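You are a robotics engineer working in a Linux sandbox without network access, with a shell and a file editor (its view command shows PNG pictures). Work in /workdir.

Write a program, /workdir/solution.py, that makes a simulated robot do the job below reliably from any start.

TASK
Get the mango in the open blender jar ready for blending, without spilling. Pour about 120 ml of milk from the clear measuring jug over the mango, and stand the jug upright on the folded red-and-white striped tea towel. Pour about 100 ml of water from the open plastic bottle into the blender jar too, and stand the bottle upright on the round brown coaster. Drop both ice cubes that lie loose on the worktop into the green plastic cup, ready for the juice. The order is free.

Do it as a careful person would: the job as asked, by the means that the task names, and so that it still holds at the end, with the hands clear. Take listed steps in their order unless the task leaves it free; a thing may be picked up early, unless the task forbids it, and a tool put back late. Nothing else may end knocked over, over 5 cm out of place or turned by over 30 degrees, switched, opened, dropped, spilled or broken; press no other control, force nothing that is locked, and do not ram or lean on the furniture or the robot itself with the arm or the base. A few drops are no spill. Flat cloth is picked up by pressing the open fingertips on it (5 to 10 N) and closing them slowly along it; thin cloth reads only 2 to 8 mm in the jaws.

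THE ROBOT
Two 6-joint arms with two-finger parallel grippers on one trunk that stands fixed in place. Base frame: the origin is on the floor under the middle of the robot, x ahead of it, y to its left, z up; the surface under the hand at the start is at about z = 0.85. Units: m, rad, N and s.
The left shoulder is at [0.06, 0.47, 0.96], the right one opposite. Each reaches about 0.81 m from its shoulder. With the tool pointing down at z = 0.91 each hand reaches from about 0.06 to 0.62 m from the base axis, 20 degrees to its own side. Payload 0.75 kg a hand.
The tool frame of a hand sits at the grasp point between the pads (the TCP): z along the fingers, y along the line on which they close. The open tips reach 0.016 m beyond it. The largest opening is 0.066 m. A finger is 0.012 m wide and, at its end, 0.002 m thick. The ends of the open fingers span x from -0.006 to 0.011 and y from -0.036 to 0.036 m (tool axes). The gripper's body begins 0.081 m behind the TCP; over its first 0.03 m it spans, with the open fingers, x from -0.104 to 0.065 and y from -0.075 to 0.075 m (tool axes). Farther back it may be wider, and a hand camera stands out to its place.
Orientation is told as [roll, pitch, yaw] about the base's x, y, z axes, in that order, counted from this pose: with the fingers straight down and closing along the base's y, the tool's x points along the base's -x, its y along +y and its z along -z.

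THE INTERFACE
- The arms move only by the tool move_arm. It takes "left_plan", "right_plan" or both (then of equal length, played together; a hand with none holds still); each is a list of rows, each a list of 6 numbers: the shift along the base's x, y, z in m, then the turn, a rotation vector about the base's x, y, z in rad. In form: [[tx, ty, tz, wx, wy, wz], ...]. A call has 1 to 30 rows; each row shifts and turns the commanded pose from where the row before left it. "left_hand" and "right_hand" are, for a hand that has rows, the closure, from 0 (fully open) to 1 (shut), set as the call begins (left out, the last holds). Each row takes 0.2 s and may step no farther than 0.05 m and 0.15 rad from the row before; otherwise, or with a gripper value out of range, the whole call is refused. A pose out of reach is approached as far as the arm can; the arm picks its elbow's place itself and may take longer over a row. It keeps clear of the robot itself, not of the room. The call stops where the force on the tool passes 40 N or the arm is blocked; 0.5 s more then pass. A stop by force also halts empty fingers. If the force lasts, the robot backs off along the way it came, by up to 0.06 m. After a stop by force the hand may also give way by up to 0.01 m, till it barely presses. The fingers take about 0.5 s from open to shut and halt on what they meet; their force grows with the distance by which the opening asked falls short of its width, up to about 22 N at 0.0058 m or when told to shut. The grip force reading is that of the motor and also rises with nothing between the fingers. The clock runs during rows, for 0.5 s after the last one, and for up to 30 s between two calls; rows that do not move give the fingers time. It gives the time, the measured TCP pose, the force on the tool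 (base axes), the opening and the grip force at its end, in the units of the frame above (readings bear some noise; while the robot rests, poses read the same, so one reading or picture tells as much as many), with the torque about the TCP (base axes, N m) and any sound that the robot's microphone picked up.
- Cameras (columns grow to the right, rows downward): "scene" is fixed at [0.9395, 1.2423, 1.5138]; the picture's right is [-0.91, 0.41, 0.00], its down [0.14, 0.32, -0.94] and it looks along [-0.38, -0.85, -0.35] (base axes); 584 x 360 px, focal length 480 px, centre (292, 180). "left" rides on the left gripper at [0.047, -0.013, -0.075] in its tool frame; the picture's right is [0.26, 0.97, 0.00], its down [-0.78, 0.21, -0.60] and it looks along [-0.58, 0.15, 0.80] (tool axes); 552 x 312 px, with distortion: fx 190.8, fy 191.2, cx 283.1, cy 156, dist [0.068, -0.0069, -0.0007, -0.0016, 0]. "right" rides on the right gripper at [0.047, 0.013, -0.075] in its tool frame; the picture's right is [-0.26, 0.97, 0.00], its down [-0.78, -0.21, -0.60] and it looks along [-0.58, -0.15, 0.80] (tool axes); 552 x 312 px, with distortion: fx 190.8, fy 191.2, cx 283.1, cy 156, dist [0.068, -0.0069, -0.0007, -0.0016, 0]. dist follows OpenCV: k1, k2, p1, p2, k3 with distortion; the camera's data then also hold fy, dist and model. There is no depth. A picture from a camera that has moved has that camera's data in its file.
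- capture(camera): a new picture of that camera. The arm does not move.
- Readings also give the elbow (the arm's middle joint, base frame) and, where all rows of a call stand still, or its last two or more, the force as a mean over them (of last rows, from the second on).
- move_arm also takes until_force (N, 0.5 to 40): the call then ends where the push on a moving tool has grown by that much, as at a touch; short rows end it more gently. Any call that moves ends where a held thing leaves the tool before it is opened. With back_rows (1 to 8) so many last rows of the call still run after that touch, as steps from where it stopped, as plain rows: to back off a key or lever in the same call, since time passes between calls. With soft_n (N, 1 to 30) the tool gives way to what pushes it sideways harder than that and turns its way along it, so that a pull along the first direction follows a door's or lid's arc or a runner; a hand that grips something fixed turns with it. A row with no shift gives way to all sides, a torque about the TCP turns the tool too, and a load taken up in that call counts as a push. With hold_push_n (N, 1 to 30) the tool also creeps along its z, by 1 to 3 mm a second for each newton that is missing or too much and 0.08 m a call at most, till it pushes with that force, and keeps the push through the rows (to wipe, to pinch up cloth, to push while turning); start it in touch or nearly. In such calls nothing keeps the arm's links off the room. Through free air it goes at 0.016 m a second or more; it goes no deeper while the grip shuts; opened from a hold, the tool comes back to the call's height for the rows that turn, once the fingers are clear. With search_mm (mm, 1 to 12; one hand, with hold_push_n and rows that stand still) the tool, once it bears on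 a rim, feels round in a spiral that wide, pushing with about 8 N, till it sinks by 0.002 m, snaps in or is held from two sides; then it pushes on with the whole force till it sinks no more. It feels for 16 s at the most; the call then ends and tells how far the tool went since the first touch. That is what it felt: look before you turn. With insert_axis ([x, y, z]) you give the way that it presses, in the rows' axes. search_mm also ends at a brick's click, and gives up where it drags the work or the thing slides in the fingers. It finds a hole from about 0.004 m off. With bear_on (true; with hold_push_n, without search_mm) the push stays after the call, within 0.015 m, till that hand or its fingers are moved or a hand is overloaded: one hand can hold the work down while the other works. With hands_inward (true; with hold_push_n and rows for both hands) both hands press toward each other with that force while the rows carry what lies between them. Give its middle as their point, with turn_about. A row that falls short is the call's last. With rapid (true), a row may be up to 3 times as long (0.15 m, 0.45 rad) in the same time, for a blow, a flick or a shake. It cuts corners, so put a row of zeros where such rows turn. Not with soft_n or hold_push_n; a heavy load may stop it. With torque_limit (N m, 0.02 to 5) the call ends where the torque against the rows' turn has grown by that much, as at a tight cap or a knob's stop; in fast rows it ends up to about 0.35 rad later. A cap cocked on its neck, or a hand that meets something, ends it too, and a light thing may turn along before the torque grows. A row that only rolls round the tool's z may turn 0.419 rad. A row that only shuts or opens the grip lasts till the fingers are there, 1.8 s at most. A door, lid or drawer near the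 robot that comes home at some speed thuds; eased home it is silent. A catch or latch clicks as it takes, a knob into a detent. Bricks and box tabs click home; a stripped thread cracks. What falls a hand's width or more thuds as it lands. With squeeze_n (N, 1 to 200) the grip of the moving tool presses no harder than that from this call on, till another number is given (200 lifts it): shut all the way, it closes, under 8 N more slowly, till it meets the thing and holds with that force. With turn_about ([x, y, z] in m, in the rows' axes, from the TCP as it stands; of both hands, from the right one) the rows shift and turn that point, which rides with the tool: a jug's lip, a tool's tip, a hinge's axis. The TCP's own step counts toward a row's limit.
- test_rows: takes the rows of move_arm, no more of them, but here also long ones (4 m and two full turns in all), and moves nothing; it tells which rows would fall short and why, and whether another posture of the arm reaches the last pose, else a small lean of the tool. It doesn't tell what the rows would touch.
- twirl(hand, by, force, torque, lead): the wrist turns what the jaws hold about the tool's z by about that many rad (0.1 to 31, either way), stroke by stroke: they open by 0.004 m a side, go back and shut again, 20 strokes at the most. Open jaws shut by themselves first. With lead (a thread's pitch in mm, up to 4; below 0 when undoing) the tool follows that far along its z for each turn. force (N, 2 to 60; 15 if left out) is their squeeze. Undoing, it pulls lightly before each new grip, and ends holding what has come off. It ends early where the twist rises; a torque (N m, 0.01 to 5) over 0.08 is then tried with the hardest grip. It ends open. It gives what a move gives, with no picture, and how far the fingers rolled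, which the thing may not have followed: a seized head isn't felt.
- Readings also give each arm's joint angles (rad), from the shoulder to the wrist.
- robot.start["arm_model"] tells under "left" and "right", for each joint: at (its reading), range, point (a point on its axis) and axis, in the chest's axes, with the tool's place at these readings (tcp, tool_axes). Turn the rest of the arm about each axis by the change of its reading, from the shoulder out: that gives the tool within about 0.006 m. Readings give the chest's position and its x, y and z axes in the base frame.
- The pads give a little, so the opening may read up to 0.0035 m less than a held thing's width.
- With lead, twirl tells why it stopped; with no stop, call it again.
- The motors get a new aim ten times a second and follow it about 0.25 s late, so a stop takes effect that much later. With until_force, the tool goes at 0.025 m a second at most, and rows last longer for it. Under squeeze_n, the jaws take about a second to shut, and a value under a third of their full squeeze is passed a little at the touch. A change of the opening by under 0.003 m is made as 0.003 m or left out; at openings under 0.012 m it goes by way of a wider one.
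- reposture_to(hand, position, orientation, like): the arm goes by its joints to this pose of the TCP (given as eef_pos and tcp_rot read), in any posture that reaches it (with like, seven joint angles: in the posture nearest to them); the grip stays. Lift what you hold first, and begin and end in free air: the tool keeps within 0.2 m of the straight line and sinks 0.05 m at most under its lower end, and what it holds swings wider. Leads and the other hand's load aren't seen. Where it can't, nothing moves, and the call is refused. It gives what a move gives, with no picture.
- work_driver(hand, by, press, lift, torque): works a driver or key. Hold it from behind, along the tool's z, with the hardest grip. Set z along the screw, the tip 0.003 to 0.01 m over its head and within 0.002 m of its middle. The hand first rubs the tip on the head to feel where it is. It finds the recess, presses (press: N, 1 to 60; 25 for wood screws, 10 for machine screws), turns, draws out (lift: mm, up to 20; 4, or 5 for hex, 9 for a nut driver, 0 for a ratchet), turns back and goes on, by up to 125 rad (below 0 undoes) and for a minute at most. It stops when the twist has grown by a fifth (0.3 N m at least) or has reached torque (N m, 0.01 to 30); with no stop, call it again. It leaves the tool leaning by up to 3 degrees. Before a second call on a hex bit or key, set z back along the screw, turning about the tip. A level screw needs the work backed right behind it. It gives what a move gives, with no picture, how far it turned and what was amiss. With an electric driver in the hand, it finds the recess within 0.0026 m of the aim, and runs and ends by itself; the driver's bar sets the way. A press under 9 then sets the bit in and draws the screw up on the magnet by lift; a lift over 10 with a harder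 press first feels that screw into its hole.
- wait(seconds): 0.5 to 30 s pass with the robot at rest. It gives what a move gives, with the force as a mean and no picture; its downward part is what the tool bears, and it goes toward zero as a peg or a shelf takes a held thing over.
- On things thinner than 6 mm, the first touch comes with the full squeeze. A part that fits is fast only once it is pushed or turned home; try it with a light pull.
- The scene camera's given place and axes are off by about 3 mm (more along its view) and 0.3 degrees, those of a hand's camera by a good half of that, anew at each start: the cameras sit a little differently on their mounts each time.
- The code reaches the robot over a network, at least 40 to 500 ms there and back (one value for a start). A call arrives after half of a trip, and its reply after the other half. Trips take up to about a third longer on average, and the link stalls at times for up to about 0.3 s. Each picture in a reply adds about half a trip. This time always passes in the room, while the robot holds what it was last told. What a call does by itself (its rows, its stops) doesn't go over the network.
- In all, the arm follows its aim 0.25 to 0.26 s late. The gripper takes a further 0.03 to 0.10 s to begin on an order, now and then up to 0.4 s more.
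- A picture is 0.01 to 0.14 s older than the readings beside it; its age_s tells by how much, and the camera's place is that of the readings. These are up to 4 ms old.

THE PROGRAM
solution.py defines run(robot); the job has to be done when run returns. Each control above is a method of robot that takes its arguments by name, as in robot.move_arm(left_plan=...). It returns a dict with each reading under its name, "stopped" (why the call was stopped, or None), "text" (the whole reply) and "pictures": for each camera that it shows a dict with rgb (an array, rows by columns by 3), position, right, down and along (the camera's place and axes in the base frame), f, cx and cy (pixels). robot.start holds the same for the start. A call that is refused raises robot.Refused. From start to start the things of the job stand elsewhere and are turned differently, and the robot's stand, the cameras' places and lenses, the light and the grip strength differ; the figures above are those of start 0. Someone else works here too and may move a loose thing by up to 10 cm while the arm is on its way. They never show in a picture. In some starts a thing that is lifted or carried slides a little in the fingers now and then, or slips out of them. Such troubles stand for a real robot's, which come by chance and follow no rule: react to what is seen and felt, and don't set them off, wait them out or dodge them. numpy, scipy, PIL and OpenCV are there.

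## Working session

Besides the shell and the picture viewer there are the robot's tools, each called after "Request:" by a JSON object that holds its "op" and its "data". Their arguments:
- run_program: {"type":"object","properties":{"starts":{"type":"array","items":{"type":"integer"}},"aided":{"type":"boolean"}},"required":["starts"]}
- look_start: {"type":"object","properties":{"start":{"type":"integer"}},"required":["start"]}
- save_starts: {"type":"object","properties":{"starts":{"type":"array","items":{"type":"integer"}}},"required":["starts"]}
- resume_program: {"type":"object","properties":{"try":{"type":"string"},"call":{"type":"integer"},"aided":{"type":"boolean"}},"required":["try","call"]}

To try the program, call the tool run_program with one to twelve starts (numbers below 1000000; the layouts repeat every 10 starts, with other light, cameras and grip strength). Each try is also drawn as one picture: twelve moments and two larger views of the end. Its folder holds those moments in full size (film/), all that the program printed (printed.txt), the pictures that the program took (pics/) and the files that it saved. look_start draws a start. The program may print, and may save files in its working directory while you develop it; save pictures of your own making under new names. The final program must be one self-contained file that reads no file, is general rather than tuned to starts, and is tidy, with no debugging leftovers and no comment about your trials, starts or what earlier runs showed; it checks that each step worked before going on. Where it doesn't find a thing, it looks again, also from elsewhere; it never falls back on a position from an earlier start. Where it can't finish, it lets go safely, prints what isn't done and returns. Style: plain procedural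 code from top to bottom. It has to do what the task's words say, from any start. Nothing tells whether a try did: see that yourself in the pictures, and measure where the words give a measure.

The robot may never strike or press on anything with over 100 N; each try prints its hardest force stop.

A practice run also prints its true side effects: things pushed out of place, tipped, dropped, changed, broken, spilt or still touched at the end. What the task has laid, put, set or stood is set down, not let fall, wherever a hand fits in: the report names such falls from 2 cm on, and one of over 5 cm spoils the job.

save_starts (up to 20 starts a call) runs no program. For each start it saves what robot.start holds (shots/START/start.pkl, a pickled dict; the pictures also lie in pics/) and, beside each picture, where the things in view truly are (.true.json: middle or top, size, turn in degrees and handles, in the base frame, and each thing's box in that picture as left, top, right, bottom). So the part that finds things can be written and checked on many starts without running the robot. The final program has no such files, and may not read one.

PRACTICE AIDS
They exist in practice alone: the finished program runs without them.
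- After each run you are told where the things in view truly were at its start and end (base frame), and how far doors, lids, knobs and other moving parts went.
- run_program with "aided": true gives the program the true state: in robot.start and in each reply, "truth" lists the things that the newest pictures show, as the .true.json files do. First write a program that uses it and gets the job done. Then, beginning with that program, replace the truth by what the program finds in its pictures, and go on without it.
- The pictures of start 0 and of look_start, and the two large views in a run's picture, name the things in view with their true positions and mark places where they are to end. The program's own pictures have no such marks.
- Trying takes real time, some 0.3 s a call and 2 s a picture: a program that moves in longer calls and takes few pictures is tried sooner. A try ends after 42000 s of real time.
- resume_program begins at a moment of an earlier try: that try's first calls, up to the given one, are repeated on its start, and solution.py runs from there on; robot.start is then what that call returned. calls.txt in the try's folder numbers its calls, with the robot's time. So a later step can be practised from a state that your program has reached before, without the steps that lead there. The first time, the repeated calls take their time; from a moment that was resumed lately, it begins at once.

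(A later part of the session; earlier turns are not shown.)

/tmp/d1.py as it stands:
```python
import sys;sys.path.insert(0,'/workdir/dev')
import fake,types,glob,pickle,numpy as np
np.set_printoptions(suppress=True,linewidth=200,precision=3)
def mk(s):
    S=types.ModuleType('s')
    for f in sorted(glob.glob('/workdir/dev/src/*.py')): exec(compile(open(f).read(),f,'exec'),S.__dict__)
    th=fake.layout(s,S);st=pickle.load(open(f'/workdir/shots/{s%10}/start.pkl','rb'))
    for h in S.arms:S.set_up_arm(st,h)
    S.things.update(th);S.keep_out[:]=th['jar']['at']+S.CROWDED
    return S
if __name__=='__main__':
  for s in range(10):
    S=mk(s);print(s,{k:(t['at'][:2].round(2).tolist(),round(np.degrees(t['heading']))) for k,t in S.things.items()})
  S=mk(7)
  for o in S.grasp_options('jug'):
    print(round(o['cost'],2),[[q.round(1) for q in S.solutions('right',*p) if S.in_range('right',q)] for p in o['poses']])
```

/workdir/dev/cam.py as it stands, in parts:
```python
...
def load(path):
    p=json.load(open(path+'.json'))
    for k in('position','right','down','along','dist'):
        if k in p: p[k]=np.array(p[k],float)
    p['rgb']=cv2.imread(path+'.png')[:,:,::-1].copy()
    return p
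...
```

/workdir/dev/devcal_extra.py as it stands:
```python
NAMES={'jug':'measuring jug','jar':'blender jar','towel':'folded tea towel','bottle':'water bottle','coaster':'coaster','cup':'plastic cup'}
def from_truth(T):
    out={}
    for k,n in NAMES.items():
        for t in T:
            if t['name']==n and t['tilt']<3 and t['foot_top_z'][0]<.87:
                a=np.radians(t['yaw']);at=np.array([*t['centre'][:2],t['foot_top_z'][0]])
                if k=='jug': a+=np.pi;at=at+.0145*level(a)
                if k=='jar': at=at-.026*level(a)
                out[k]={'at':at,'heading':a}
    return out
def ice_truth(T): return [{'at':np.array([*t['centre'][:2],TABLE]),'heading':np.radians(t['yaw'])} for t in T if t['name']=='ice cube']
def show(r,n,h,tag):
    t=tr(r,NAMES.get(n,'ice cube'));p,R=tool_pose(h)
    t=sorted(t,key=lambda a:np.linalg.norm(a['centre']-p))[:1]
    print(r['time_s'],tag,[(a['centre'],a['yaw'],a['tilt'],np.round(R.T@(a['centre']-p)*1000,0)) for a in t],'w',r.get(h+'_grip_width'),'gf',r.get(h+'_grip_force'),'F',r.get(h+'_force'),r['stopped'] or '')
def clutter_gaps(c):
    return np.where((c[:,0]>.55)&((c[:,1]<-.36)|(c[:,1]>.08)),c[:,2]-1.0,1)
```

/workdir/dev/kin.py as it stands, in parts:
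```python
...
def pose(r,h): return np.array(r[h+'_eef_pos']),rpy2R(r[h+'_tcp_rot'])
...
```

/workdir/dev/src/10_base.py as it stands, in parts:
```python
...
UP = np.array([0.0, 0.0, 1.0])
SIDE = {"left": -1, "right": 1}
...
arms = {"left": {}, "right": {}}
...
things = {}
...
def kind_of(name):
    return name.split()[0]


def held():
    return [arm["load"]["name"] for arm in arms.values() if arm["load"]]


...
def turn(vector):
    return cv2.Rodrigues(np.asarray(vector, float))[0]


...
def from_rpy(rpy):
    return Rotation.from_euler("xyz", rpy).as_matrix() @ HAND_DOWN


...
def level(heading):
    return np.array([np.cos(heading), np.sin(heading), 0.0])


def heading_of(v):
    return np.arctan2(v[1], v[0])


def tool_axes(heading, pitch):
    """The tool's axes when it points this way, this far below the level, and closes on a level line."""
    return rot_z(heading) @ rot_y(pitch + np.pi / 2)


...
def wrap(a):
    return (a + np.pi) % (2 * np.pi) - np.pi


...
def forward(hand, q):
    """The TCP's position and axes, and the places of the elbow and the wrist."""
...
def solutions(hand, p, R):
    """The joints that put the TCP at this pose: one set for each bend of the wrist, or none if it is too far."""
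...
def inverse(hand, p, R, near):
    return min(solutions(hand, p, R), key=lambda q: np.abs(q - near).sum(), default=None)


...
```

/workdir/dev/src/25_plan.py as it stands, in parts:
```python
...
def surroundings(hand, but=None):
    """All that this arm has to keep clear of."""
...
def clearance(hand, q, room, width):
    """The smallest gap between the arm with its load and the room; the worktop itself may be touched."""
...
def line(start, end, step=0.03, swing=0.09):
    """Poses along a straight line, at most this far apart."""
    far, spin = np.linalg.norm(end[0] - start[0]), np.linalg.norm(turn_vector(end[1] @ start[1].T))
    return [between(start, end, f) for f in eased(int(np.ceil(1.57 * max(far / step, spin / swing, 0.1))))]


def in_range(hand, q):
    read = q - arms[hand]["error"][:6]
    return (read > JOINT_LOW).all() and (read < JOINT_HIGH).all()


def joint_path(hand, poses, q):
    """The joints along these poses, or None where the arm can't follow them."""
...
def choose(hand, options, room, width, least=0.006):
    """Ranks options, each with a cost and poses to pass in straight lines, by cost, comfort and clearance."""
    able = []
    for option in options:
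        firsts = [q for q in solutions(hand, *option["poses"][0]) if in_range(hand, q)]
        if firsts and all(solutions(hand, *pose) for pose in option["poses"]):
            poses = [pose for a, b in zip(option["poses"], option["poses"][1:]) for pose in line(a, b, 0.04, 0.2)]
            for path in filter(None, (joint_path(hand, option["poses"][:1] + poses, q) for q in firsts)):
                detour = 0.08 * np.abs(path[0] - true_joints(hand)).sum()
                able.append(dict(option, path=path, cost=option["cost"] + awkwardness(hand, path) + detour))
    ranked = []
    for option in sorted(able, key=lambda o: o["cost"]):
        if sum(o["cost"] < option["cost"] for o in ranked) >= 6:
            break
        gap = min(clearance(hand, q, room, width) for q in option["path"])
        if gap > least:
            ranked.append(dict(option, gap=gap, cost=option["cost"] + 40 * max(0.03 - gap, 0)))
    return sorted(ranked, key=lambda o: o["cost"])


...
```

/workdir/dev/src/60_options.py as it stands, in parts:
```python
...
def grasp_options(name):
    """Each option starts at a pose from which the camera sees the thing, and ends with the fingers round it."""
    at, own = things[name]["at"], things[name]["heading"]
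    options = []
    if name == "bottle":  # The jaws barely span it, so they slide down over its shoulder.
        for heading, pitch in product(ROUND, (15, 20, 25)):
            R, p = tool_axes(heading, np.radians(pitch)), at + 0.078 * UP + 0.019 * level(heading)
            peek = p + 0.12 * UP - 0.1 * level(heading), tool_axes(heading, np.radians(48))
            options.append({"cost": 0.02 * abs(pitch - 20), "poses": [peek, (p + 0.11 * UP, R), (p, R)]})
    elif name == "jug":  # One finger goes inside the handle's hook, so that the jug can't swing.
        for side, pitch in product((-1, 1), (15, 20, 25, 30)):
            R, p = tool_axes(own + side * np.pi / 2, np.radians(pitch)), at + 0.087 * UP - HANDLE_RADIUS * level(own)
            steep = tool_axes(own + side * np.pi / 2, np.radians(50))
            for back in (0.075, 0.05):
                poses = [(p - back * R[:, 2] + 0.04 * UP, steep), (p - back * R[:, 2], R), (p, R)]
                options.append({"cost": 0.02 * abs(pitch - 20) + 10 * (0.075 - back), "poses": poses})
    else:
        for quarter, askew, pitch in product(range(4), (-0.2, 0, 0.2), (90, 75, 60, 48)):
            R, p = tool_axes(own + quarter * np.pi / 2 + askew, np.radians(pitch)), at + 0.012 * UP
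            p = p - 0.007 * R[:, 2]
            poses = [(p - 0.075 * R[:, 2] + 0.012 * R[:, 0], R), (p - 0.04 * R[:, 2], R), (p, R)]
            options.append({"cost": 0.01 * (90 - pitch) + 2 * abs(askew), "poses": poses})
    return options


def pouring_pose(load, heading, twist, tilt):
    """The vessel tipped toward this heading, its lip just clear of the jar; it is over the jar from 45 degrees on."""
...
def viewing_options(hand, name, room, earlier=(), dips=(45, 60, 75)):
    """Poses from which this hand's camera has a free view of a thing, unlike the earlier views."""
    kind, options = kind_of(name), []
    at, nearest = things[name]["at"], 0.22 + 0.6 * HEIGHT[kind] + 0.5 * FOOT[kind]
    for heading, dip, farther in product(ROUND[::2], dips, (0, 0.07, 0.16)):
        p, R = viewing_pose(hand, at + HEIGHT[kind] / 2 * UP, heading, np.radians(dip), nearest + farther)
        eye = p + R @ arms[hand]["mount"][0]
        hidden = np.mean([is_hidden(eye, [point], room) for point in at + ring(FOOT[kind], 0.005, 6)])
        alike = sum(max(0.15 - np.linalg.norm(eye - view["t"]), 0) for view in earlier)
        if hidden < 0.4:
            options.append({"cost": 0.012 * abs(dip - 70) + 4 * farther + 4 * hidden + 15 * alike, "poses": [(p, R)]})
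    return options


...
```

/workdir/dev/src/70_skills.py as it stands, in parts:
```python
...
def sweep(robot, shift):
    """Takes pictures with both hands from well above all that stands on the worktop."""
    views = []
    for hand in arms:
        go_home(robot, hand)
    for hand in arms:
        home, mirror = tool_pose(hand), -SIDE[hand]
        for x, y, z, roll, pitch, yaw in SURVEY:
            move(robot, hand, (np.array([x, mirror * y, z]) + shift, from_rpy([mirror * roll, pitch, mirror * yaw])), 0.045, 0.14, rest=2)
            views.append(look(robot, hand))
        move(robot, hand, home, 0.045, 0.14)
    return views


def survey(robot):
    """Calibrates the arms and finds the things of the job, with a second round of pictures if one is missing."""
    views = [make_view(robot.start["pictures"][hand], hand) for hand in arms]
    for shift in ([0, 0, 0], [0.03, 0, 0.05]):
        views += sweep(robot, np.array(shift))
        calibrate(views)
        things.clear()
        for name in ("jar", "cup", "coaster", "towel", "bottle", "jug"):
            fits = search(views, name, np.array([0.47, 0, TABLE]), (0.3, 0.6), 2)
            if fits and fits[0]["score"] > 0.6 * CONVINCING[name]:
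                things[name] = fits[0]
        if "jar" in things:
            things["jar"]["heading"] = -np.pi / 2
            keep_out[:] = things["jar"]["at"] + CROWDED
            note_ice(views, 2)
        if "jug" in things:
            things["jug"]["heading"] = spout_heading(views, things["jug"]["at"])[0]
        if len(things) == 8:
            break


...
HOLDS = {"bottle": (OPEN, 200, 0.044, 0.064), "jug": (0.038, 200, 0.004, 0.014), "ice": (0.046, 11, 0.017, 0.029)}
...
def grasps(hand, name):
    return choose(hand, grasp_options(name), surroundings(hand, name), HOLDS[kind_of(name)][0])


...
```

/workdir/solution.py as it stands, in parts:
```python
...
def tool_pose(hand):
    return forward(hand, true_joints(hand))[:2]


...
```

```bash
cd /workdir/dev; export OMP_NUM_THREADS=1 OPENBLAS_NUM_THREADS=1
sed -i 's/for pose in line(a, b, 0.04, 0.2)/for pose in line(a, b, 0.04, 0.12)/' src/25_plan.py
sed -i 's/product(ROUND\[::2\], dips, (0, 0.07, 0.16))/product(ROUND[::2], dips, (0, 0.07, 0.16, 0.26))/' src/60_options.py
cat > /tmp/d3.py <<'E'
from d1 import *
S=mk(0)
for shift in ([0,0,0],[.03,0,.05],[0,0,.04],[.02,0,.03],[.03,.02,0],[-.02,.03,.03]):
  ok=[]
  for hand in S.arms:
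    q=S.arms[hand]['home'];m=-S.SIDE[hand];cur=S.forward(hand,q)[:2];home=cur
    for P in S.SURVEY+[None]:
        if P: x,y,z,r,p,yw=P;nxt=(np.array([x,m*y,z])+np.array(shift)*[1,m,1],S.from_rpy([m*r,p,m*yw]))
        else: nxt=home
        path=S.joint_path(hand,S.line(cur,nxt,.045,.14),q)
        if path is None: ok.append('X');q=S.inverse(hand,*nxt,q) if S.inverse(hand,*nxt,q) is not None else q
        else: ok.append('%.2f'%np.array(path)[:,2].min());q=path[-1]
        cur=nxt
  print(shift,ok)
E
cd /tmp; python3 d3.py; cd /workdir/dev; python3 fake.py 1 10; python3 fake.py 5
```

```text
[0, 0, 0] ['1.59', '1.12', '1.12', '1.17', '1.30', '1.07', '0.94', '0.73', '0.75', '1.59', '1.12', '1.12', '1.17', '1.30', '1.07', '0.94', '0.73', '0.75']
[0.03, 0, 0.05] ['1.45', 'X', 'X', '0.67', '0.86', '0.50', 'X', 'X', 'X', '1.45', 'X', 'X', '0.67', '0.86', '0.50', 'X', 'X', 'X']
[0, 0, 0.04] ['1.57', 'X', 'X', '0.95', '1.05', '0.81', '0.57', 'X', 'X', '1.57', 'X', 'X', '0.95', '1.05', '0.81', '0.57', 'X', 'X']
[0.02, 0, 0.03] ['1.57', 'X', 'X', '0.90', '1.06', '0.78', '0.61', 'X', 'X', '1.57', 'X', 'X', '0.90', '1.06', '0.78', '0.61', 'X', 'X']
[0.03, 0.02, 0] ['1.59', '0.94', '0.94', '1.07', '1.24', '1.03', '0.97', '0.78', '0.80', '1.59', '0.94', '0.94', '1.07', '1.24', '1.03', '0.97', '0.78', '0.80']
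[-0.02, 0.03, 0.03] ['1.59', 'X', 'X', '1.17', '1.22', '1.10', '0.92', '0.82', '0.84', '1.59', 'X', 'X', '1.17', '1.22', '1.10', '0.92', '0.82', '0.84']
1 jug [-0.2  -0.31] handle 84 hops 47 pics 56 t 3 
2 jug [-0.15 -0.25] handle 158 hops 50 pics 56 t 2 
3 jug [-0.17 -0.22] handle -31 hops 55 pics 56 t 3 
4 jug [-0.17 -0.25] handle 97 hops 48 pics 56 t 2 
5 jug [-0.14 -0.26] handle -40 hops 49 pics 54 t 2 ['the left arm finds no safe way to the ice cube 1']
6 jug [-0.15 -0.21] handle 173 hops 45 pics 56 t 2 
7 jug [-0.17 -0.28] handle 130 hops 53 pics 56 t 2 
8 jug [-0.18 -0.3 ] handle -9 hops 51 pics 56 t 2 
9 jug [-0.14 -0.29] handle 124 hops 55 pics 56 t 3 
1 of 9 had trouble
5 jug [-0.14 -0.26] handle -40 hops 49 pics 54 t 2 ['the left arm finds no safe way to the ice cube 1']  left -> a view of the bottle hops 1 cost 0.27 gap 0.165 q [ 0.8 -0.   1.1 -0.   1.8  0.1]
  left -> the bottle hops 1 cost 0.39 gap 0.032 q [ 1.2  0.4  1.2 -0.7  1.7  1.8]
  left -> the jar hops 2 cost 0.66 gap 0.019 q [ 1.   0.4  1.2 -1.2  1.3  1.3]
  right -> a view of the jar hops 3 cost 2.22 gap 0.026 q [ 1.1  0.2  1.9 -1.6  0.5  1.8]
  right -> its rest hops 3 cost 0.00 gap 0.000 q [-0.  -0.3  1.6 -0.   1.9  0. ]
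  left -> the coaster hops 1 cost 0.29 gap 0.036 q [ 1.   0.1  2.  -1.2  1.5  2.2]
  right -> a view of the coaster hops 3 cost 1.56 gap 0.071 q [ 1.3  0.2  1.7 -0.4  0.5  0.6]
  right -> its rest hops 3 cost 0.00 gap 0.000 q [-0.  -0.3  1.6 -0.   1.9  0. ]
  left -> a view of the bottle hops 1 cost 0.45 gap 0.165 q [ 0.8 -0.3  1.3 -0.2  1.9  0.8]
  left -> its rest hops 1 cost 0.00 gap 0.000 q [ 0.  -0.3  1.6 -0.   1.9  0. ]
  right -> a view of the jug hops 1 cost 0.21 gap 0.154 q [ 0.6 -0.1  1.3 -0.   2.  -0.1]
  right -> the jug hops 1 cost 0.85 gap 0.033 q [-0.  -0.4  2.3  0.7  0.9 -1.2]
  right -> the jar hops 2 cost 1.13 gap 0.017 q [ 0.4  0.4  1.1  0.3  0.6 -0.6]
  left -> a view of the jar hops 3 cost 2.01 gap 0.039 q [ 1.3  0.4  1.6 -1.3  1.   1.8]
  left -> its rest hops 3 cost 0.00 gap 0.000 q [ 0.  -0.3  1.6 -0.   1.9  0. ]
  right -> the towel hops 1 cost 0.44 gap 0.030 q [ 0.4  0.3  1.6 -1.2  0.6  1.4]
  left -> a view of the towel hops 3 cost 2.33 gap 0.098 q [ 1.4  0.6  0.9 -0.8  1.3  1.2]
  left -> its rest hops 3 cost 0.00 gap 0.000 q [ 0.  -0.3  1.6 -0.   1.9  0. ]
  right -> a view of the jug hops 2 cost 0.65 gap 0.080 q [ 0.6  0.2  1.2 -0.3  1.4  0.6]
  right -> its rest hops 1 cost 0.00 gap 0.000 q [-0.  -0.3  1.6 -0.   1.9  0. ]
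  left -> a view of the ice cube 1 hops 3 cost 0.52 gap 0.033 q [ 1.1  0.5  1.  -0.1  1.4  0.4]
  left -> a view of the ice cube 2 hops 1 cost 0.16 gap 0.107 q [1.1 0.3 1.4 0.  1.5 0.1]
  left -> the ice cube 2 hops 1 cost 0.21 gap 0.032 q [ 1.2  0.3  1.5 -0.   1.3  1.3]
  left -> the cup hops 2 cost 0.56 gap 0.093 q [ 1.3  0.5  1.1 -0.1  1.1  0.2]
  left -> its rest hops 3 cost 0.00 gap 0.000 q [ 0.  -0.3  1.6 -0.   1.9  0. ]
```

```bash
cd /tmp; export OMP_NUM_THREADS=1 OPENBLAS_NUM_THREADS=1
cat > /tmp/d4.py <<'E'
from d1 import *
S=mk(5);del S.things['jug'],S.things['bottle'];n='ice cube 1'
print(S.things[n],S.things['jar'],S.things['cup'])
for h in S.arms:
  room=S.surroundings(h,n)
  for o in S.grasp_options(n):
    for q in S.solutions(h,*o['poses'][0]):
        poses=[p for a,b in zip(o['poses'],o['poses'][1:]) for p in S.line(a,b,.04,.12)]
        if not S.in_range(h,q):continue
        P=S.joint_path(h,o['poses'][:1]+poses,q)
        if P:
            R=o['poses'][0][1];print(h,round(np.degrees(S.heading_of(R[:,1]))-90),round(np.degrees(np.arcsin(-R[2,2]))),np.array([S.clearance(h,q,room,.046) for q in P]),P[-1].round(1))
E
python3 d4.py
```

```text
{'at': array([ 0.382, -0.035,  0.85 ]), 'heading': np.float64(2.8623399732707004)} {'at': array([0.48 , 0.002, 0.85 ]), 'heading': np.float64(-1.5707963267948966)} {'at': array([ 0.268, -0.092,  0.85 ]), 'heading': np.float64(0.9599310885968813)}
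left -117 75 [-0.065 -0.055 -0.045 -0.04  -0.035] [ 0.9  0.9  0.7  0.2  1.4 -1.2]
left -117 75 [-0.065 -0.055 -0.045 -0.04  -0.035] [ 0.9  0.9  0.7 -2.9 -1.4  2. ]
left -117 60 [-0.068 -0.078 -0.075 -0.067 -0.058] [ 0.8  0.8  1.   0.5  1.2 -1.4]
left -117 60 [-0.068 -0.078 -0.075 -0.067 -0.058] [ 0.8  0.8  1.  -2.6 -1.2  1.8]
left -117 48 [-0.046 -0.058 -0.072 -0.079 -0.073] [ 0.8  0.8  1.1  0.8  1.1 -1.6]
left -117 48 [-0.046 -0.058 -0.072 -0.079 -0.073] [ 0.8  0.8  1.1 -2.3 -1.1  1.5]
left -106 75 [-0.064 -0.06  -0.053 -0.049 -0.044] [ 0.9  0.9  0.8  0.2  1.3 -1. ]
left -106 75 [-0.064 -0.06  -0.053 -0.049 -0.044] [ 0.9  0.9  0.8 -2.9 -1.3  2.2]
left -106 60 [-0.048 -0.058 -0.064 -0.065 -0.061] [ 0.9  0.8  1.1  0.5  1.  -1.2]
left -106 60 [-0.048 -0.058 -0.064 -0.065 -0.061] [ 0.9  0.8  1.1 -2.6 -1.   1.9]
left -106 48 [-0.028 -0.038 -0.051 -0.06  -0.065] [ 0.8  0.7  1.3  0.8  0.9 -1.5]
left -106 48 [-0.028 -0.038 -0.051 -0.06  -0.065] [ 0.8  0.7  1.3 -2.3 -0.9  1.6]
left -95 75 [-0.052 -0.054 -0.053 -0.051 -0.049] [ 0.9  0.8  0.9  0.2  1.2 -0.8]
left -95 75 [-0.052 -0.054 -0.053 -0.051 -0.049] [ 0.9  0.8  0.9 -3.  -1.2  2.4]
left -95 60 [-0.027 -0.038 -0.047 -0.052 -0.054] [ 0.9  0.7  1.2  0.5  0.9 -1. ]
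left -95 60 [-0.027 -0.038 -0.047 -0.052 -0.054] [ 0.9  0.7  1.2 -2.7 -0.9  2.1]
left -95 48 [-0.01  -0.017 -0.031 -0.041 -0.049] [ 0.8  0.7  1.4  0.8  0.7 -1.4]
left -95 48 [-0.01  -0.017 -0.031 -0.041 -0.049] [ 0.8  0.7  1.4 -2.3 -0.7  1.8]
left -27 75 [-0.003 -0.009 -0.013 -0.015 -0.017] [ 1.1  0.8  1.  -0.2  1.2  0.6]
left -27 75 [-0.003 -0.009 -0.013 -0.015 -0.017] [ 1.1  0.8  1.   3.  -1.2 -2.5]
left -27 60 [ 0.015  0.012  0.003 -0.012 -0.013] [ 1.1  0.7  1.3 -0.4  0.8  0.9]
left -27 60 [ 0.015  0.012  0.003 -0.012 -0.013] [ 1.1  0.7  1.3  2.7 -0.8 -2.3]
left -27 48 [ 0.014  0.001 -0.011 -0.021 -0.02 ] [ 1.1  0.6  1.5 -0.8  0.6  1.3]
left -27 48 [ 0.014  0.001 -0.011 -0.021 -0.02 ] [ 1.1  0.6  1.5  2.3 -0.6 -1.9]
left -16 75 [-0.005 -0.013 -0.019 -0.022 -0.025] [ 1.1  0.8  0.9 -0.2  1.2  0.8]
left -16 75 [-0.005 -0.013 -0.019 -0.022 -0.025] [ 1.1  0.8  0.9  2.9 -1.2 -2.3]
left -16 60 [-0.003 -0.002  0.003 -0.013 -0.012] [ 1.1  0.7  1.2 -0.5  0.9  1.1]
left -16 60 [-0.003 -0.002  0.003 -0.013 -0.012] [ 1.1  0.7  1.2  2.6 -0.9 -2. ]
left -16 48 [-0.003 -0.011 -0.014 -0.029 -0.025] [ 1.2  0.7  1.4 -0.8  0.8  1.4]
left -16 48 [-0.003 -0.011 -0.014 -0.029 -0.025] [ 1.2  0.7  1.4  2.3 -0.8 -1.7]
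left -5 75 [-0.007 -0.016 -0.025 -0.029 -0.033] [ 1.1  0.9  0.8 -0.2  1.3  1. ]
left -5 75 [-0.007 -0.016 -0.025 -0.029 -0.033] [ 1.1  0.9  0.8  2.9 -1.3 -2.1]
left -5 60 [-0.009 -0.01   0.001 -0.008 -0.003] [ 1.2  0.8  1.1 -0.5  1.1  1.3]
left -5 60 [-0.009 -0.01   0.001 -0.008 -0.003] [ 1.2  0.8  1.1  2.6 -1.1 -1.9]
left -5 48 [-0.025 -0.02  -0.015 -0.029 -0.019] [ 1.2  0.8  1.2 -0.8  1.   1.5]
left -5 48 [-0.025 -0.02  -0.015 -0.029 -0.019] [ 1.2  0.8  1.2  2.3 -1.  -1.6]
right -207 90 [-0.028 -0.023 -0.017 -0.017 -0.017] [ 0.9  0.8  1.   0.   1.3 -1.7]
right -207 75 [-0.066 -0.059 -0.05  -0.045 -0.041] [ 0.8  0.8  1.   0.3  1.4 -1.9]
right -207 75 [-0.066 -0.059 -0.05  -0.045 -0.041] [ 0.8  0.8  1.  -2.9 -1.4  1.3]
right -207 60 [-0.057 -0.067 -0.071 -0.068 -0.061] [ 0.8  0.9  0.9  0.5  1.6 -2. ]
right -196 90 [-0.02  -0.018 -0.016 -0.016 -0.016] [ 0.9  0.8  1.   0.   1.3 -1.9]
right -196 75 [-0.061 -0.051 -0.04  -0.035 -0.032] [ 0.8  0.9  0.9  0.2  1.5 -2. ]
right -185 90 [-0.032 -0.028 -0.024 -0.024 -0.024] [ 0.9  0.8  1.   0.   1.3 -2.1]
right -117 90 [-0.022 -0.016 -0.011 -0.011 -0.011] [ 0.9  0.8  1.  -0.   1.3  3. ]
right -106 90 [-0.033 -0.028 -0.022 -0.022 -0.022] [ 0.9  0.8  1.  -0.   1.3  2.8]
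right -95 90 [-0.041 -0.037 -0.032 -0.032 -0.032] [ 0.9  0.8  1.  -0.   1.3  2.6]
right -27 90 [-0.02  -0.02  -0.026 -0.026 -0.026] [ 0.9  0.8  1.  -0.   1.3  1.4]
right -27 75 [-0.003 -0.009 -0.013 -0.015 -0.017] [ 1.   0.7  1.1 -0.3  1.3  1.6]
right -27 75 [-0.003 -0.009 -0.013 -0.015 -0.017] [ 1.   0.7  1.1  2.9 -1.3 -1.6]
right -27 60 [ 0.015  0.012  0.003 -0.012 -0.013] [ 1.1  0.8  1.1 -0.5  1.3  1.8]
right -27 60 [ 0.015  0.012  0.003 -0.012 -0.013] [ 1.1  0.8  1.1  2.6 -1.3 -1.4]
right -27 48 [ 0.014  0.001 -0.011 -0.021 -0.02 ] [ 1.2  0.8  1.1 -0.7  1.4  1.9]
right -27 48 [ 0.014  0.001 -0.011 -0.021 -0.02 ] [ 1.2  0.8  1.1  2.4 -1.4 -1.2]
right -16 90 [-0.034 -0.035 -0.035 -0.035 -0.035] [ 0.9  0.8  1.  -0.   1.3  1.2]
right -16 75 [-0.005 -0.013 -0.019 -0.022 -0.025] [ 1.   0.7  1.2 -0.3  1.2  1.4]
right -16 75 [-0.005 -0.013 -0.019 -0.022 -0.025] [ 1.   0.7  1.2  2.9 -1.2 -1.7]
right -16 60 [-0.003 -0.002  0.003 -0.013 -0.012] [ 1.1  0.7  1.3 -0.6  1.2  1.6]
right -16 60 [-0.003 -0.002  0.003 -0.013 -0.012] [ 1.1  0.7  1.3  2.6 -1.2 -1.5]
right -16 48 [-0.003 -0.011 -0.014 -0.029 -0.025] [ 1.2  0.7  1.3 -0.8  1.2  1.8]
right -16 48 [-0.003 -0.011 -0.014 -0.029 -0.025] [ 1.2  0.7  1.3  2.3 -1.2 -1.3]
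right -5 90 [-0.047 -0.05  -0.052 -0.052 -0.052] [ 0.9  0.8  1.  -0.   1.3  1. ]
right -5 75 [-0.007 -0.016 -0.025 -0.029 -0.033] [ 1.   0.7  1.2 -0.3  1.1  1.2]
right -5 75 [-0.007 -0.016 -0.025 -0.029 -0.033] [ 1.   0.7  1.2  2.9 -1.1 -1.9]
right -5 60 [-0.009 -0.01   0.001 -0.008 -0.003] [ 1.1  0.6  1.4 -0.6  1.   1.5]
right -5 60 [-0.009 -0.01   0.001 -0.008 -0.003] [ 1.1  0.6  1.4  2.6 -1.  -1.7]
right -5 48 [-0.025 -0.02  -0.015 -0.029 -0.019] [ 1.2  0.6  1.5 -0.9  1.   1.7]
right -5 48 [-0.025 -0.02  -0.015 -0.029 -0.019] [ 1.2  0.6  1.5  2.3 -1.  -1.4]
right 63 90 [-0.028 -0.028 -0.028 -0.028 -0.028] [ 0.9  0.8  1.   0.   1.3 -0.2]
right 63 75 [-0.004 -0.011 -0.017 -0.019 -0.021] [ 0.9  0.6  1.4  0.1  0.9 -0.2]
right 63 60 [-0.009 -0.008  0.002 -0.011 -0.007] [ 0.9  0.5  1.7  0.2  0.5 -0.4]
right 63 60 [-0.009 -0.008  0.002 -0.011 -0.007] [ 0.9  0.5  1.7 -2.9 -0.5  2.8]
right 63 48 [-0.016 -0.016 -0.014 -0.029 -0.023] [ 0.9  0.4  1.9  0.8  0.2 -0.9]
right 63 48 [-0.016 -0.016 -0.014 -0.029 -0.023] [ 0.9  0.4  1.9 -2.4 -0.2  2.2]
right 74 90 [-0.014 -0.016 -0.022 -0.022 -0.022] [ 0.9  0.8  1.   0.   1.3 -0.4]
right 74 75 [-0.002 -0.006 -0.01  -0.011 -0.013] [ 0.9  0.6  1.4  0.1  0.9 -0.5]
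right 74 75 [-0.002 -0.006 -0.01  -0.011 -0.013] [ 0.9  0.6  1.4 -3.  -0.9  2.7]
right 74 60 [ 0.004  0.004  0.003 -0.013 -0.013] [ 0.9  0.5  1.6  0.4  0.6 -0.7]
right 74 60 [ 0.004  0.004  0.003 -0.013 -0.013] [ 0.9  0.5  1.6 -2.7 -0.6  2.4]
right 74 48 [ 0.004 -0.005 -0.014 -0.029 -0.024] [ 0.8  0.4  1.8  1.   0.4 -1.3]
right 74 48 [ 0.004 -0.005 -0.014 -0.029 -0.024] [ 0.8  0.4  1.8 -2.1 -0.4  1.8]
right 85 90 [-0.023 -0.028 -0.032 -0.032 -0.032] [ 0.9  0.8  1.   0.   1.3 -0.6]
right 85 75 [-0.    -0.001 -0.003 -0.006 -0.011] [ 0.9  0.6  1.4  0.2  1.  -0.7]
right 85 75 [-0.    -0.001 -0.003 -0.006 -0.011] [ 0.9  0.6  1.4 -3.  -1.   2.4]
right 85 60 [ 0.016  0.008  0.002 -0.009 -0.012] [ 0.8  0.5  1.6  0.5  0.7 -1. ]
right 85 60 [ 0.016  0.008  0.002 -0.009 -0.012] [ 0.8  0.5  1.6 -2.6 -0.7  2.1]
right 85 48 [ 0.021  0.008 -0.004 -0.013 -0.015] [ 0.8  0.5  1.7  1.   0.6 -1.5]
right 85 48 [ 0.021  0.008 -0.004 -0.013 -0.015] [ 0.8  0.5  1.7 -2.1 -0.6  1.6]
```

```bash
cd /tmp; export OMP_NUM_THREADS=1 OPENBLAS_NUM_THREADS=1
cat > /tmp/d4.py <<'E'
from d1 import *
from itertools import product
import time
S=mk(5);del S.things['jug'],S.things['bottle'];n='ice cube 1'
at,own=S.things[n]['at'],S.things[n]['heading']
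O=[]
for k,pitch,lean in product(range(24),(115,102,90,78,66,54,42),(-.25,0,.25)):
    askew=abs(S.wrap(k*np.pi/3))/4
    R=S.turn(lean*S.level(own+k*np.pi/12))@S.tool_axes(own+k*np.pi/12,np.radians(pitch));p=at+.012*S.UP-.007*R[:,2]
    O.append(dict(cost=.01*abs(90-pitch)+2*askew+3*abs(lean),tag=(round(np.degrees(S.wrap(own+k*np.pi/12))),pitch,lean,round(askew,2)),poses=[(p-.075*R[:,2]+.012*R[:,0],R),(p-.04*R[:,2],R),(p,R)]))
for h in S.arms:
    t0=time.time();C=S.choose(h,O,S.surroundings(h,n),.046);print(h,time.time()-t0)
    for o in C:print('  ',o['tag'],round(o['cost'],2),round(o['gap'],3),o['path'][-1].round(1))
E
python3 d4.py
```

```text
left 0.38907527923583984
   (-61, 54, 0.25, 0.79) 3.95 0.007 [ 1.1  0.6  1.5 -0.5  0.4  0.3]
   (-46, 42, 0, 0.52) 4.56 0.006 [ 1.1  0.6  1.7 -1.1  0.2  1.3]
   (-61, 54, 0.25, 0.79) 4.61 0.007 [ 1.1  0.6  1.5  2.6 -0.4 -2.8]
   (-46, 42, 0, 0.52) 4.73 0.006 [ 1.1  0.6  1.7  2.  -0.2 -1.9]
   (-61, 42, 0.25, 0.79) 7.61 0.007 [ 1.1  0.6  1.7 -1.3  0.2  1.1]
   (-61, 42, 0.25, 0.79) 7.75 0.007 [ 1.1  0.6  1.7  1.8 -0.2 -2. ]
right 0.5982661247253418
   (-61, 54, 0.25, 0.79) 6.04 0.007 [ 1.2  0.9  0.9 -0.6  1.6  2.4]
```

```bash
cd /workdir/dev; export OMP_NUM_THREADS=1 OPENBLAS_NUM_THREADS=1
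python3 - <<'E'
s=open('src/60_options.py').read()
a=s.index("        for quarter, askew, pitch in product(range(4)");b=s.index("    return options\n\n\ndef pouring_pose")
s=s[:a]+'''        for quarter, askew, pitch, lean in product(range(4), np.linspace(-0.5, 0.5, 5), range(42, 103, 12), (-0.25, 0, 0.25)):
            heading = own + quarter * np.pi / 2 + askew
            R = turn(lean * level(heading)) @ tool_axes(heading, np.radians(pitch))
            p = at + 0.012 * UP - 0.007 * R[:, 2]
            poses = [(p - 0.075 * R[:, 2] + 0.012 * R[:, 0], R), (p - 0.04 * R[:, 2], R), (p, R)]
            options.append({"cost": 0.01 * abs(90 - pitch) + 2 * abs(askew) + 3 * abs(lean), "poses": poses})
'''+s[b:]
open('src/60_options.py','w').write(s)
s=open('src/70_skills.py').read()
s=s.replace("surroundings(hand, name), HOLDS[kind_of(name)][0])","surroundings(hand, name), HOLDS[kind_of(name)][0], -0.004)")
s=s.replace("[0.03, 0, 0.05]):","[0.03, 0.02, 0]):").replace("(np.array([x, mirror * y, z]) + shift, from_rpy","(([x, y, z] + shift) * [1, mirror, 1], from_rpy")
open('src/70_skills.py','w').write(s)
s=open('fake.py').read()
s=s.replace("[.03,0,.05]","[.03,.02,0]")
open('fake.py','w').write(s)
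E
python3 fake.py 0 10; python3 fake.py 5 2>&1 | tail -9; time python3 fake.py 10 110
```

```text
0 jug [-0.17 -0.26] handle 98 hops 45 pics 88 t 4 
1 jug [-0.2  -0.31] handle 84 hops 47 pics 56 t 5 
2 jug [-0.15 -0.25] handle 158 hops 50 pics 56 t 4 
3 jug [-0.17 -0.22] handle -31 hops 55 pics 56 t 5 
4 jug [-0.17 -0.25] handle 97 hops 48 pics 56 t 4 
5 jug [-0.14 -0.26] handle -40 hops 47 pics 56 t 4 
6 jug [-0.15 -0.21] handle 173 hops 45 pics 56 t 4 
7 jug [-0.17 -0.28] handle 130 hops 53 pics 56 t 4 
8 jug [-0.18 -0.3 ] handle -9 hops 51 pics 56 t 4 
9 jug [-0.14 -0.29] handle 124 hops 55 pics 56 t 4 
0 of 10 had trouble
  right -> its rest hops 1 cost 0.00 gap 0.000 q [-0.  -0.3  1.6 -0.   1.9  0. ]
  right -> a view of the ice cube 1 hops 1 cost 0.33 gap 0.038 q [ 0.9  0.3  1.4  0.   1.3 -0.1]
  right -> the ice cube 1 hops 1 cost 2.25 gap -0.003 q [ 1.   0.4  1.5 -0.2  1.  -0.2]
  right -> the cup hops 1 cost 0.13 gap 0.075 q [ 1.1  0.1  1.5 -0.   1.5  0. ]
  right -> a view of the ice cube 2 hops 1 cost 0.20 gap 0.071 q [ 1.2  0.4  1.2  0.   1.3 -0.2]
  right -> the ice cube 2 hops 1 cost 0.24 gap 0.029 q [ 1.2  0.6  1.1  0.1  1.3 -0.6]
  right -> the cup hops 2 cost 0.16 gap 0.096 q [ 1.   0.1  1.5  0.   1.5 -0.4]
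  right -> its rest hops 1 cost 0.00 gap 0.000 q [-0.  -0.3  1.6 -0.   1.9  0. ]
5 jug [-0.14 -0.26] handle -40 hops 47 pics 56 t 4 
10 jug [-0.13 -0.21] handle 152 hops 47 pics 38 t 4 ["the right arm can't reach that far"]
12 jug [-0.18 -0.21] handle 157 hops 32 pics 35 t 4 ['the right arm finds no safe way to the jug']
14 jug [-0.14 -0.3 ] handle 89 hops 51 pics 56 t 4 ["the left arm can't reach that far"]
16 jug [-0.18 -0.24] handle 147 hops 44 pics 38 t 3 ["the right arm can't reach that far"]
18 jug [-0.18 -0.26] handle -107 hops 51 pics 56 t 4 ["the left arm can't reach that far"]
22 jug [-0.15 -0.3 ] handle 143 hops 35 pics 35 t 3 ['the right arm finds no safe way to the jug']
23 jug [-0.15 -0.25] handle -54 hops 37 pics 35 t 3 ['the right arm finds no safe way to the jug']
41 jug [-0.15 -0.22] handle 62 hops 33 pics 35 t 3 ['the right arm finds no safe way to the jug']
44 jug [-0.14 -0.27] handle 66 hops 33 pics 35 t 4 ['the right arm finds no safe way to the jug']
69 jug [-0.16 -0.25] handle -56 hops 32 pics 35 t 3 ['the right arm finds no safe way to the jug']
78 jug [-0.2  -0.21] handle 119 hops 40 pics 54 t 4 ['the left arm finds no safe way to the cup']
84 jug [-0.14 -0.21] handle -90 hops 51 pics 56 t 4 ["the left arm can't reach that far"]
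87 jug [-0.15 -0.22] handle 62 hops 27 pics 35 t 3 ['the right arm finds no safe way to the jug']
88 jug [-0.2 -0.2] handle 56 hops 35 pics 35 t 3 ['the right arm finds no safe way to the jug']
98 jug [-0.18 -0.26] handle -16 hops 53 pics 56 t 4 ["the left arm can't reach that far"]
15 of 100 had trouble
real	3m25.122s
user	6m44.724s
sys	0m0.182s
```

```bash
cd /workdir/dev; export OMP_NUM_THREADS=1 OPENBLAS_NUM_THREADS=1
cat > devlog.py <<'E'


# ================================================================ DEV LOGGING
import pickle as _pk, copy as _cp, traceback as _tb, time as _tm
_REC, _TXT, _ST = [], [], {"n": 0, "t": 0, "truth": [], "known": {}}
_NAMES = {'jug': 'measuring jug', 'jar': 'blender jar', 'towel': 'folded tea towel', 'bottle': 'water bottle', 'coaster': 'coaster', 'cup': 'plastic cup', 'ice': 'ice cube'}
def _say(*a): _TXT.append("%3d %6.1f " % (_ST["n"], _ST["t"]) + " ".join(str(x) for x in a))
def _foot(t, k):
    a = np.radians(t['yaw']); at = np.array([*t['centre'][:2], t['foot_top_z'][0]])
    if k == 'jug': a += np.pi; at = at + .0145 * level(a)
    if k == 'jar': at = at - .026 * level(a)
    return at, a
def _err(name, at=None, heading=None):
    k = kind_of(name); T = [_foot(t, k) for t in _ST["truth"] if t['name'] == _NAMES[k]]
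    if not T or (at is None and name not in things): return "[no truth]"
    if at is None: at, heading = things[name]["at"], things[name]["heading"]
    p, a = min(T, key=lambda t: np.linalg.norm(t[0][:2] - at[:2])); m = {"jug": 1, "ice": 4, "towel": 4}.get(k)
    return "[err %.0f %.0f%s]" % (*(at - p)[:2] * 1000, " %.0fdeg" % (np.degrees(wrap(m * (heading - a))) / m) if m else "")
class _Proxy:
    def __init__(s, r): s._r, s.start, s.Refused = r, r.start, r.Refused
    def __getattr__(s, name):
        def call(**k):
            _ST["n"] += 1
            try: r = getattr(s._r, name)(**k)
            except s.Refused as e:
                _say("REFUSED", name, str(e)[:150]); raise
            _ST["t"] = r["time_s"]
            if r.get("truth") is not None:
                _ST["truth"] = r["truth"]
                for t in r["truth"]:
                    if t['name'] in ('ice cube', 'mango piece', 'drinking glass', 'mango'): continue
                    old = _ST["known"].get(t['name']); _ST["known"][t['name']] = t
                    if old and not any(_NAMES[kind_of(n)] == t['name'] for n in held()) and np.linalg.norm(np.subtract(old['centre'], t['centre'])) > .004:
                        _say("TRUE MOVE", t['name'], old['centre'], old['yaw'], '->', t['centre'], t['yaw'], t['tilt'])
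            if r.get("stopped"): _say("STOPPED", name, r["stopped"])
            for key in r:
                if "sound" in key or "hear" in key: _say("SOUND", r[key])
            _REC.append({"n": _ST["n"], "call": name, "args": k, "reply": {a: b for a, b in r.items() if a != "pictures"},
                         "load": {h: arms[h].get("load") and {a: b for a, b in arms[h]["load"].items() if a != "skin"} for h in arms}})
            return r
        return call
def _wrap(name, after):
    f = globals()[name]
    def g(*a, **k):
        t0 = _tm.process_time()
        try: r = f(*a, **k)
        except Trouble as e:
            _say("TROUBLE in", name, e); raise
        after(r, _tm.process_time() - t0, *a, **k); return r
    globals()[name] = g
def _looked(v, dt, robot, hand):
    v["n"] = _ST["n"]
    _REC[-1].update(view={a: b for a, b in v.items() if a not in ("colours",)}, things=_cp.deepcopy(things))
def _fitted(r, dt, views, kind, at): _ST.setdefault("fits", []).append("%.2f%s" % (r["score"], _err(kind, r["at"], r["heading"]) if kind != "jug" else _err(kind, r["at"], 0).split(" ")[0] + " " + " ".join(_err(kind, r["at"], 0).split(" ")[1:3]) + "]"))
def _fits(): return " ".join(_ST.pop("fits", []))
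_wrap("look", _looked); _wrap("fit", _fitted)
_wrap("calibrate", lambda r, dt, v: _say("calibrated cpu %.1f" % dt, len(r[0]), "points", *[np.degrees(arms[h]["error"][:6]).round(1) for h in arms]))
_wrap("survey", lambda r, dt, robot: (_fits(), _say("surveyed cpu %.1f" % dt, *["\n      %s %s %.2f %s" % (n, t["at"][:2].round(3), t["score"], _serr(n)) for n, t in things.items()])))
def _serr(n):
    keep = _ST["truth"]; _ST["truth"] = [t for r in _REC for t in r["reply"].get("truth") or []]
    e = _err(n); _ST["truth"] = keep; return e
_wrap("is_in_place", lambda r, dt, v, n, *a: _say("in place?", n, r, _fits()))
_wrap("recognise", lambda r, dt, v, n: _say("recognise", n, len(v), r, _err(n), "of", _fits()))
_wrap("spout_heading", lambda r, dt, v, at: _say("spout %.0f clear %.2f" % (np.degrees(r[0]), r[1])))
def _tilt():
    return [("%.1f" % np.degrees(np.arccos((tool_pose(h)[1] @ arms[h]["load"]["axes"])[2, 2])), [t["tilt"] for t in _ST["truth"] if t["name"] == _NAMES[kind_of(arms[h]["load"]["name"])]]) for h in arms if arms[h]["load"]]
_wrap("jar_content", lambda r, dt, v: _say("content %.1f" % r, _tilt()))
_wrap("travel", lambda r, dt, robot, h, o, p: _say(h, "->", p, "cost %.2f gap %.3f" % (r.get("cost", 0), r.get("gap", 0)), r["path"][0].round(1), "cpu %.1f" % dt))
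_wrap("grip", lambda r, dt, robot, h, w, **k: _say("grip", h, w, "->", r[h + "_grip_width"], r[h + "_grip_force"]))
_wrap("lower_to_touch", lambda r, dt, robot, h, pose: _say("touch", r, "%.1f mm above plan" % (1000 * (tool_pose(h)[0][2] - pose[0][2])), _tilt()))
_run = run
def run(robot):
    try: _run(_Proxy(robot))
    except Exception:
        _say(_tb.format_exc()); print(_tb.format_exc()[-600:])
    _say("end cpu %.0f" % _tm.process_time())
    open("log.txt", "w").write("\n".join(_TXT) + "\n")
    _pk.dump({"rec": _REC, "arms": arms, "things": things, "keep_out": keep_out}, open("log.pkl", "wb"))
E
cat > mk.sh <<'E'
#!/bin/bash
# mk.sh [extra.py] : dev program = src parts + logging ; mk.sh final : the parts alone
cd /workdir/dev
if [ "$1" == final ]; then cat src/*.py > ../solution.py; else cat src/*.py $1 devlog.py > ../solution.py; fi
python3 -m py_compile ../solution.py
E
./mk.sh; python3 - <<'E'
import pickle
D=pickle.load(open('/workdir/runs/015_start7/log.pkl','rb'));print(type(D));
l=(D['log'] if isinstance(D,dict) else D)[3];print(l.keys());print(l['r'].keys());print(l['r'].get('text'))
E
df -h /workdir | tail -1
```

```text
<class 'list'>
dict_keys(['rgb', 'R', 't', 'hand', 'K', 'dist', 'q', 'tag', 'truth', 'tool'])
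/dev/vda        252G  1.9G   80G   3% /Traceback (most recent call last):
  File "<stdin>", line 3, in <module>
KeyError: 'r'
```

Request:
{"op": "run_program", "data": {"starts": [7,2], "aided": true}}

```text
start 7: the program ran to its end; ended at 3 s after 2 calls; force stops 0; side effects: none; picture: runs/016_start7/film.png
truly, at the start (base frame, m): measuring jug middle [0.352, -0.216, 0.922], turned 130.0 degrees; blender jar middle [0.53, 0.026, 0.966], turned -90.0 degrees; folded tea towel middle [0.661, -0.212, 0.858], turned 98.0 degrees; water bottle middle [0.338, 0.222, 0.956], turned -136.0 degrees; coaster middle [0.413, 0.404, 0.853], turned 92.0 degrees; ice cube middle [0.359, 0.084, 0.861], turned 13.0 degrees; plastic cup middle [0.392, -0.016, 0.9], turned -178.0 degrees; tea strainer middle [0.4, -0.45, 0.874], turned -90.0 degrees; spoon middle [0.34, 0.75, 0.859], turned -90.0 degrees; drinking glass middle [0.59, -0.42, 0.912], turned -50.0 degrees; drinking glass middle [0.6, -0.55, 0.912], turned -30.0 degrees
truly, at the end (base frame, m): measuring jug middle [0.352, -0.216, 0.922], turned 130.0 degrees; blender jar middle [0.53, 0.026, 0.966], turned -90.0 degrees; folded tea towel middle [0.661, -0.212, 0.858], turned 98.0 degrees; water bottle middle [0.338, 0.222, 0.956], turned -136.0 degrees; coaster middle [0.413, 0.404, 0.853], turned 92.0 degrees; plastic cup middle [0.392, -0.016, 0.9], turned -178.0 degrees; tea strainer middle [0.4, -0.45, 0.874], turned -90.0 degrees; drinking glass middle [0.59, -0.42, 0.912], turned -50.0 degrees; drinking glass middle [0.6, -0.55, 0.912], turned -30.0 degrees; spoon middle [0.34, 0.75, 0.859], turned -90.0 degrees
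, **k)
             ~^^^^^^^^^
  File "solution.py", line 977, in survey
    views += sweep(robot, np.array(shift))
             ~~~~~^^^^^^^^^^^^^^^^^^^^^^^^
  File "solution.py", line 968, in sweep
    views.append(look(robot, hand))
                 ~~~~^^^^^^^^^^^^^
  File "solution.py", line 1317, in g
    try: r = f(*a, **k)
             ~^^^^^^^^^
  File "solution.py", line 528, in look
    reply = note(robot.capture(camera=hand))
                 ~~~~~~~~~~~~~^^^^^^^^^^^^^
  File "solution.py", line 1298, in call
    _ST["t"] = r["time_s"]
               ~^^^^^^^^^^
KeyError: 'time_s'

start 2: the program ran to its end; ended at 3 s after 2 calls; force stops 0; side effects: none; picture: runs/016_start2/film.png
truly, at the start (base frame, m): measuring jug middle [0.317, -0.246, 0.922], turned 158.0 degrees; blender jar middle [0.48, -0.024, 0.966], turned -90.0 degrees; folded tea towel middle [0.563, -0.227, 0.858], turned 100.0 degrees; water bottle middle [0.422, 0.174, 0.956], turned 18.0 degrees; coaster middle [0.334, 0.359, 0.853], turned -72.0 degrees; plastic cup middle [0.352, -0.067, 0.9], turned 172.0 degrees; tea strainer middle [0.35, -0.5, 0.874], turned -90.0 degrees; drinking glass middle [0.54, -0.47, 0.912], turned -50.0 degrees; spoon middle [0.29, 0.7, 0.859], turned -90.0 degrees; drinking glass middle [0.55, -0.6, 0.912], turned -30.0 degrees; mango middle [0.618, 0.348, 0.883], turned -28.0 degrees
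truly, at the end (base frame, m): measuring jug middle [0.317, -0.246, 0.922], turned 158.0 degrees; blender jar middle [0.48, -0.024, 0.966], turned -90.0 degrees; folded tea towel middle [0.563, -0.227, 0.858], turned 100.0 degrees; water bottle middle [0.422, 0.174, 0.956], turned 18.0 degrees; coaster middle [0.334, 0.359, 0.853], turned -72.0 degrees; plastic cup middle [0.352, -0.067, 0.9], turned 172.0 degrees; tea strainer middle [0.35, -0.5, 0.874], turned -90.0 degrees; drinking glass middle [0.54, -0.47, 0.912], turned -50.0 degrees; drinking glass middle [0.55, -0.6, 0.912], turned -30.0 degrees; spoon middle [0.29, 0.7, 0.859], turned -90.0 degrees
, **k)
             ~^^^^^^^^^
  File "solution.py", line 977, in survey
    views += sweep(robot, np.array(shift))
             ~~~~~^^^^^^^^^^^^^^^^^^^^^^^^
  File "solution.py", line 968, in sweep
    views.append(look(robot, hand))
                 ~~~~^^^^^^^^^^^^^
  File "solution.py", line 1317, in g
    try: r = f(*a, **k)
             ~^^^^^^^^^
  File "solution.py", line 528, in look
    reply = note(robot.capture(camera=hand))
                 ~~~~~~~~~~~~~^^^^^^^^^^^^^
  File "solution.py", line 1298, in call
    _ST["t"] = r["time_s"]
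               ~^^^^^^^^^^
KeyError: 'time_s'
```

```bash
cd /workdir; python3 - <<'E'
import pickle
D=pickle.load(open('runs/004_start7/cal.pkl','rb'));l=D['log'][3];print(l.keys(),l['pic'].keys(),l['r'].keys());print(l['r']['text'])
E
cat runs/016_start7/calls.txt | cut -c1-200; cat runs/016_start7/pics/002_left.json; sed -n '/^def snap/,/^def /p' dev/devcal.py
```

```text
dict_keys(['h', 'cmd', 'r', 'pic', 'truth']) dict_keys(['position', 'right', 'down', 'along', 'f', 'cx', 'cy', 'fy', 'dist', 'model', 'age_s', 'rgb']) dict_keys(['stopped', 'text', 'time_s', 'left_eef_pos', 'left_tcp_rot', 'left_force', 'left_mean force', 'left_moment', 'left_grip_width', 'left_grip_force', 'left_joint angles', 'left_elbow', 'right_eef_pos', 'right_tcp_rot', 'right_force', 'right_mean force', 'right_moment', 'right_grip_width', 'right_grip_force', 'right_joint angles', 'right_elbow', "left joints allow a turn about the tool's z of", 'chest position', 'chest axes', 'truth'])
time_s: 5.4
left_eef_pos: [0.3986, 0.4398, 1.1485]
left_tcp_rot: [-0.264, -0.108, -1.393]
left_force: [-10.4, -0.3, -8.0]
left_mean force: [-12.21, -0.24, -9.53]
left_moment: [0.13, 0.04, 0.06]
left_grip_width: 0.066
left_grip_force: 0.1
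left_joint angles: [0.002, 0.138, 0.0, 1.124, 0.175, 2.115, -1.333]
left_elbow: [0.1601, 0.47, 1.2492]
right_eef_pos: [0.2998, -0.4707, 1.1577]
right_tcp_rot: [-0.002, 0.007, -0.002]
right_force: [1.7, -0.6, 1.7]
right_mean force: [0.62, -1.32, 1.5]
right_moment: [0.02, -0.01, 0.02]
right_grip_width: 0.066
right_grip_force: 0.2
right_joint angles: [0.0, -0.337, 0.0, 1.588, -0.002, 1.901, -0.002]
right_elbow: [0.017, -0.4699, 1.2632]
left joints allow a turn about the tool's z of: [1.571, -4.363]
chest position: [0.0001, -0.0001, 0.9601]
chest axes: [[1.0, 0.0, 0.0], [0.0, 1.0, 0.0], [0.0, 0.0, 1.0]]
1 2.7 s move_arm
2 3.1 s capture
{"position": [0.2041, 0.4154, 1.2194], "right": [0.4225, 0.9061, 0.022], "down": [0.7739, -0.3733, 0.5116], "along": [0.4717, -0.1991, -0.8589], "f": 190.8, "cx": 283.1, "cy": 156.0, "fy": 191.2, "dist": [0.068, -0.0069, -0.0007, -0.0016, 0], "model": "radial", "age_s": 0.035}def snap(robot,cam,tag=''):
    r=robot.capture(camera=cam);v=make_view(r['pictures'][cam],cam if cam in arms else None)
    v.update(tag=tag,truth=r.get('truth'),tool={h:tool_pose(h) for h in arms});LOG.append(v);pickle.dump(LOG,open('log.pkl','wb'));return v
def cam_at(hand,eye,target,spin=0.0,lift=0.3):
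```

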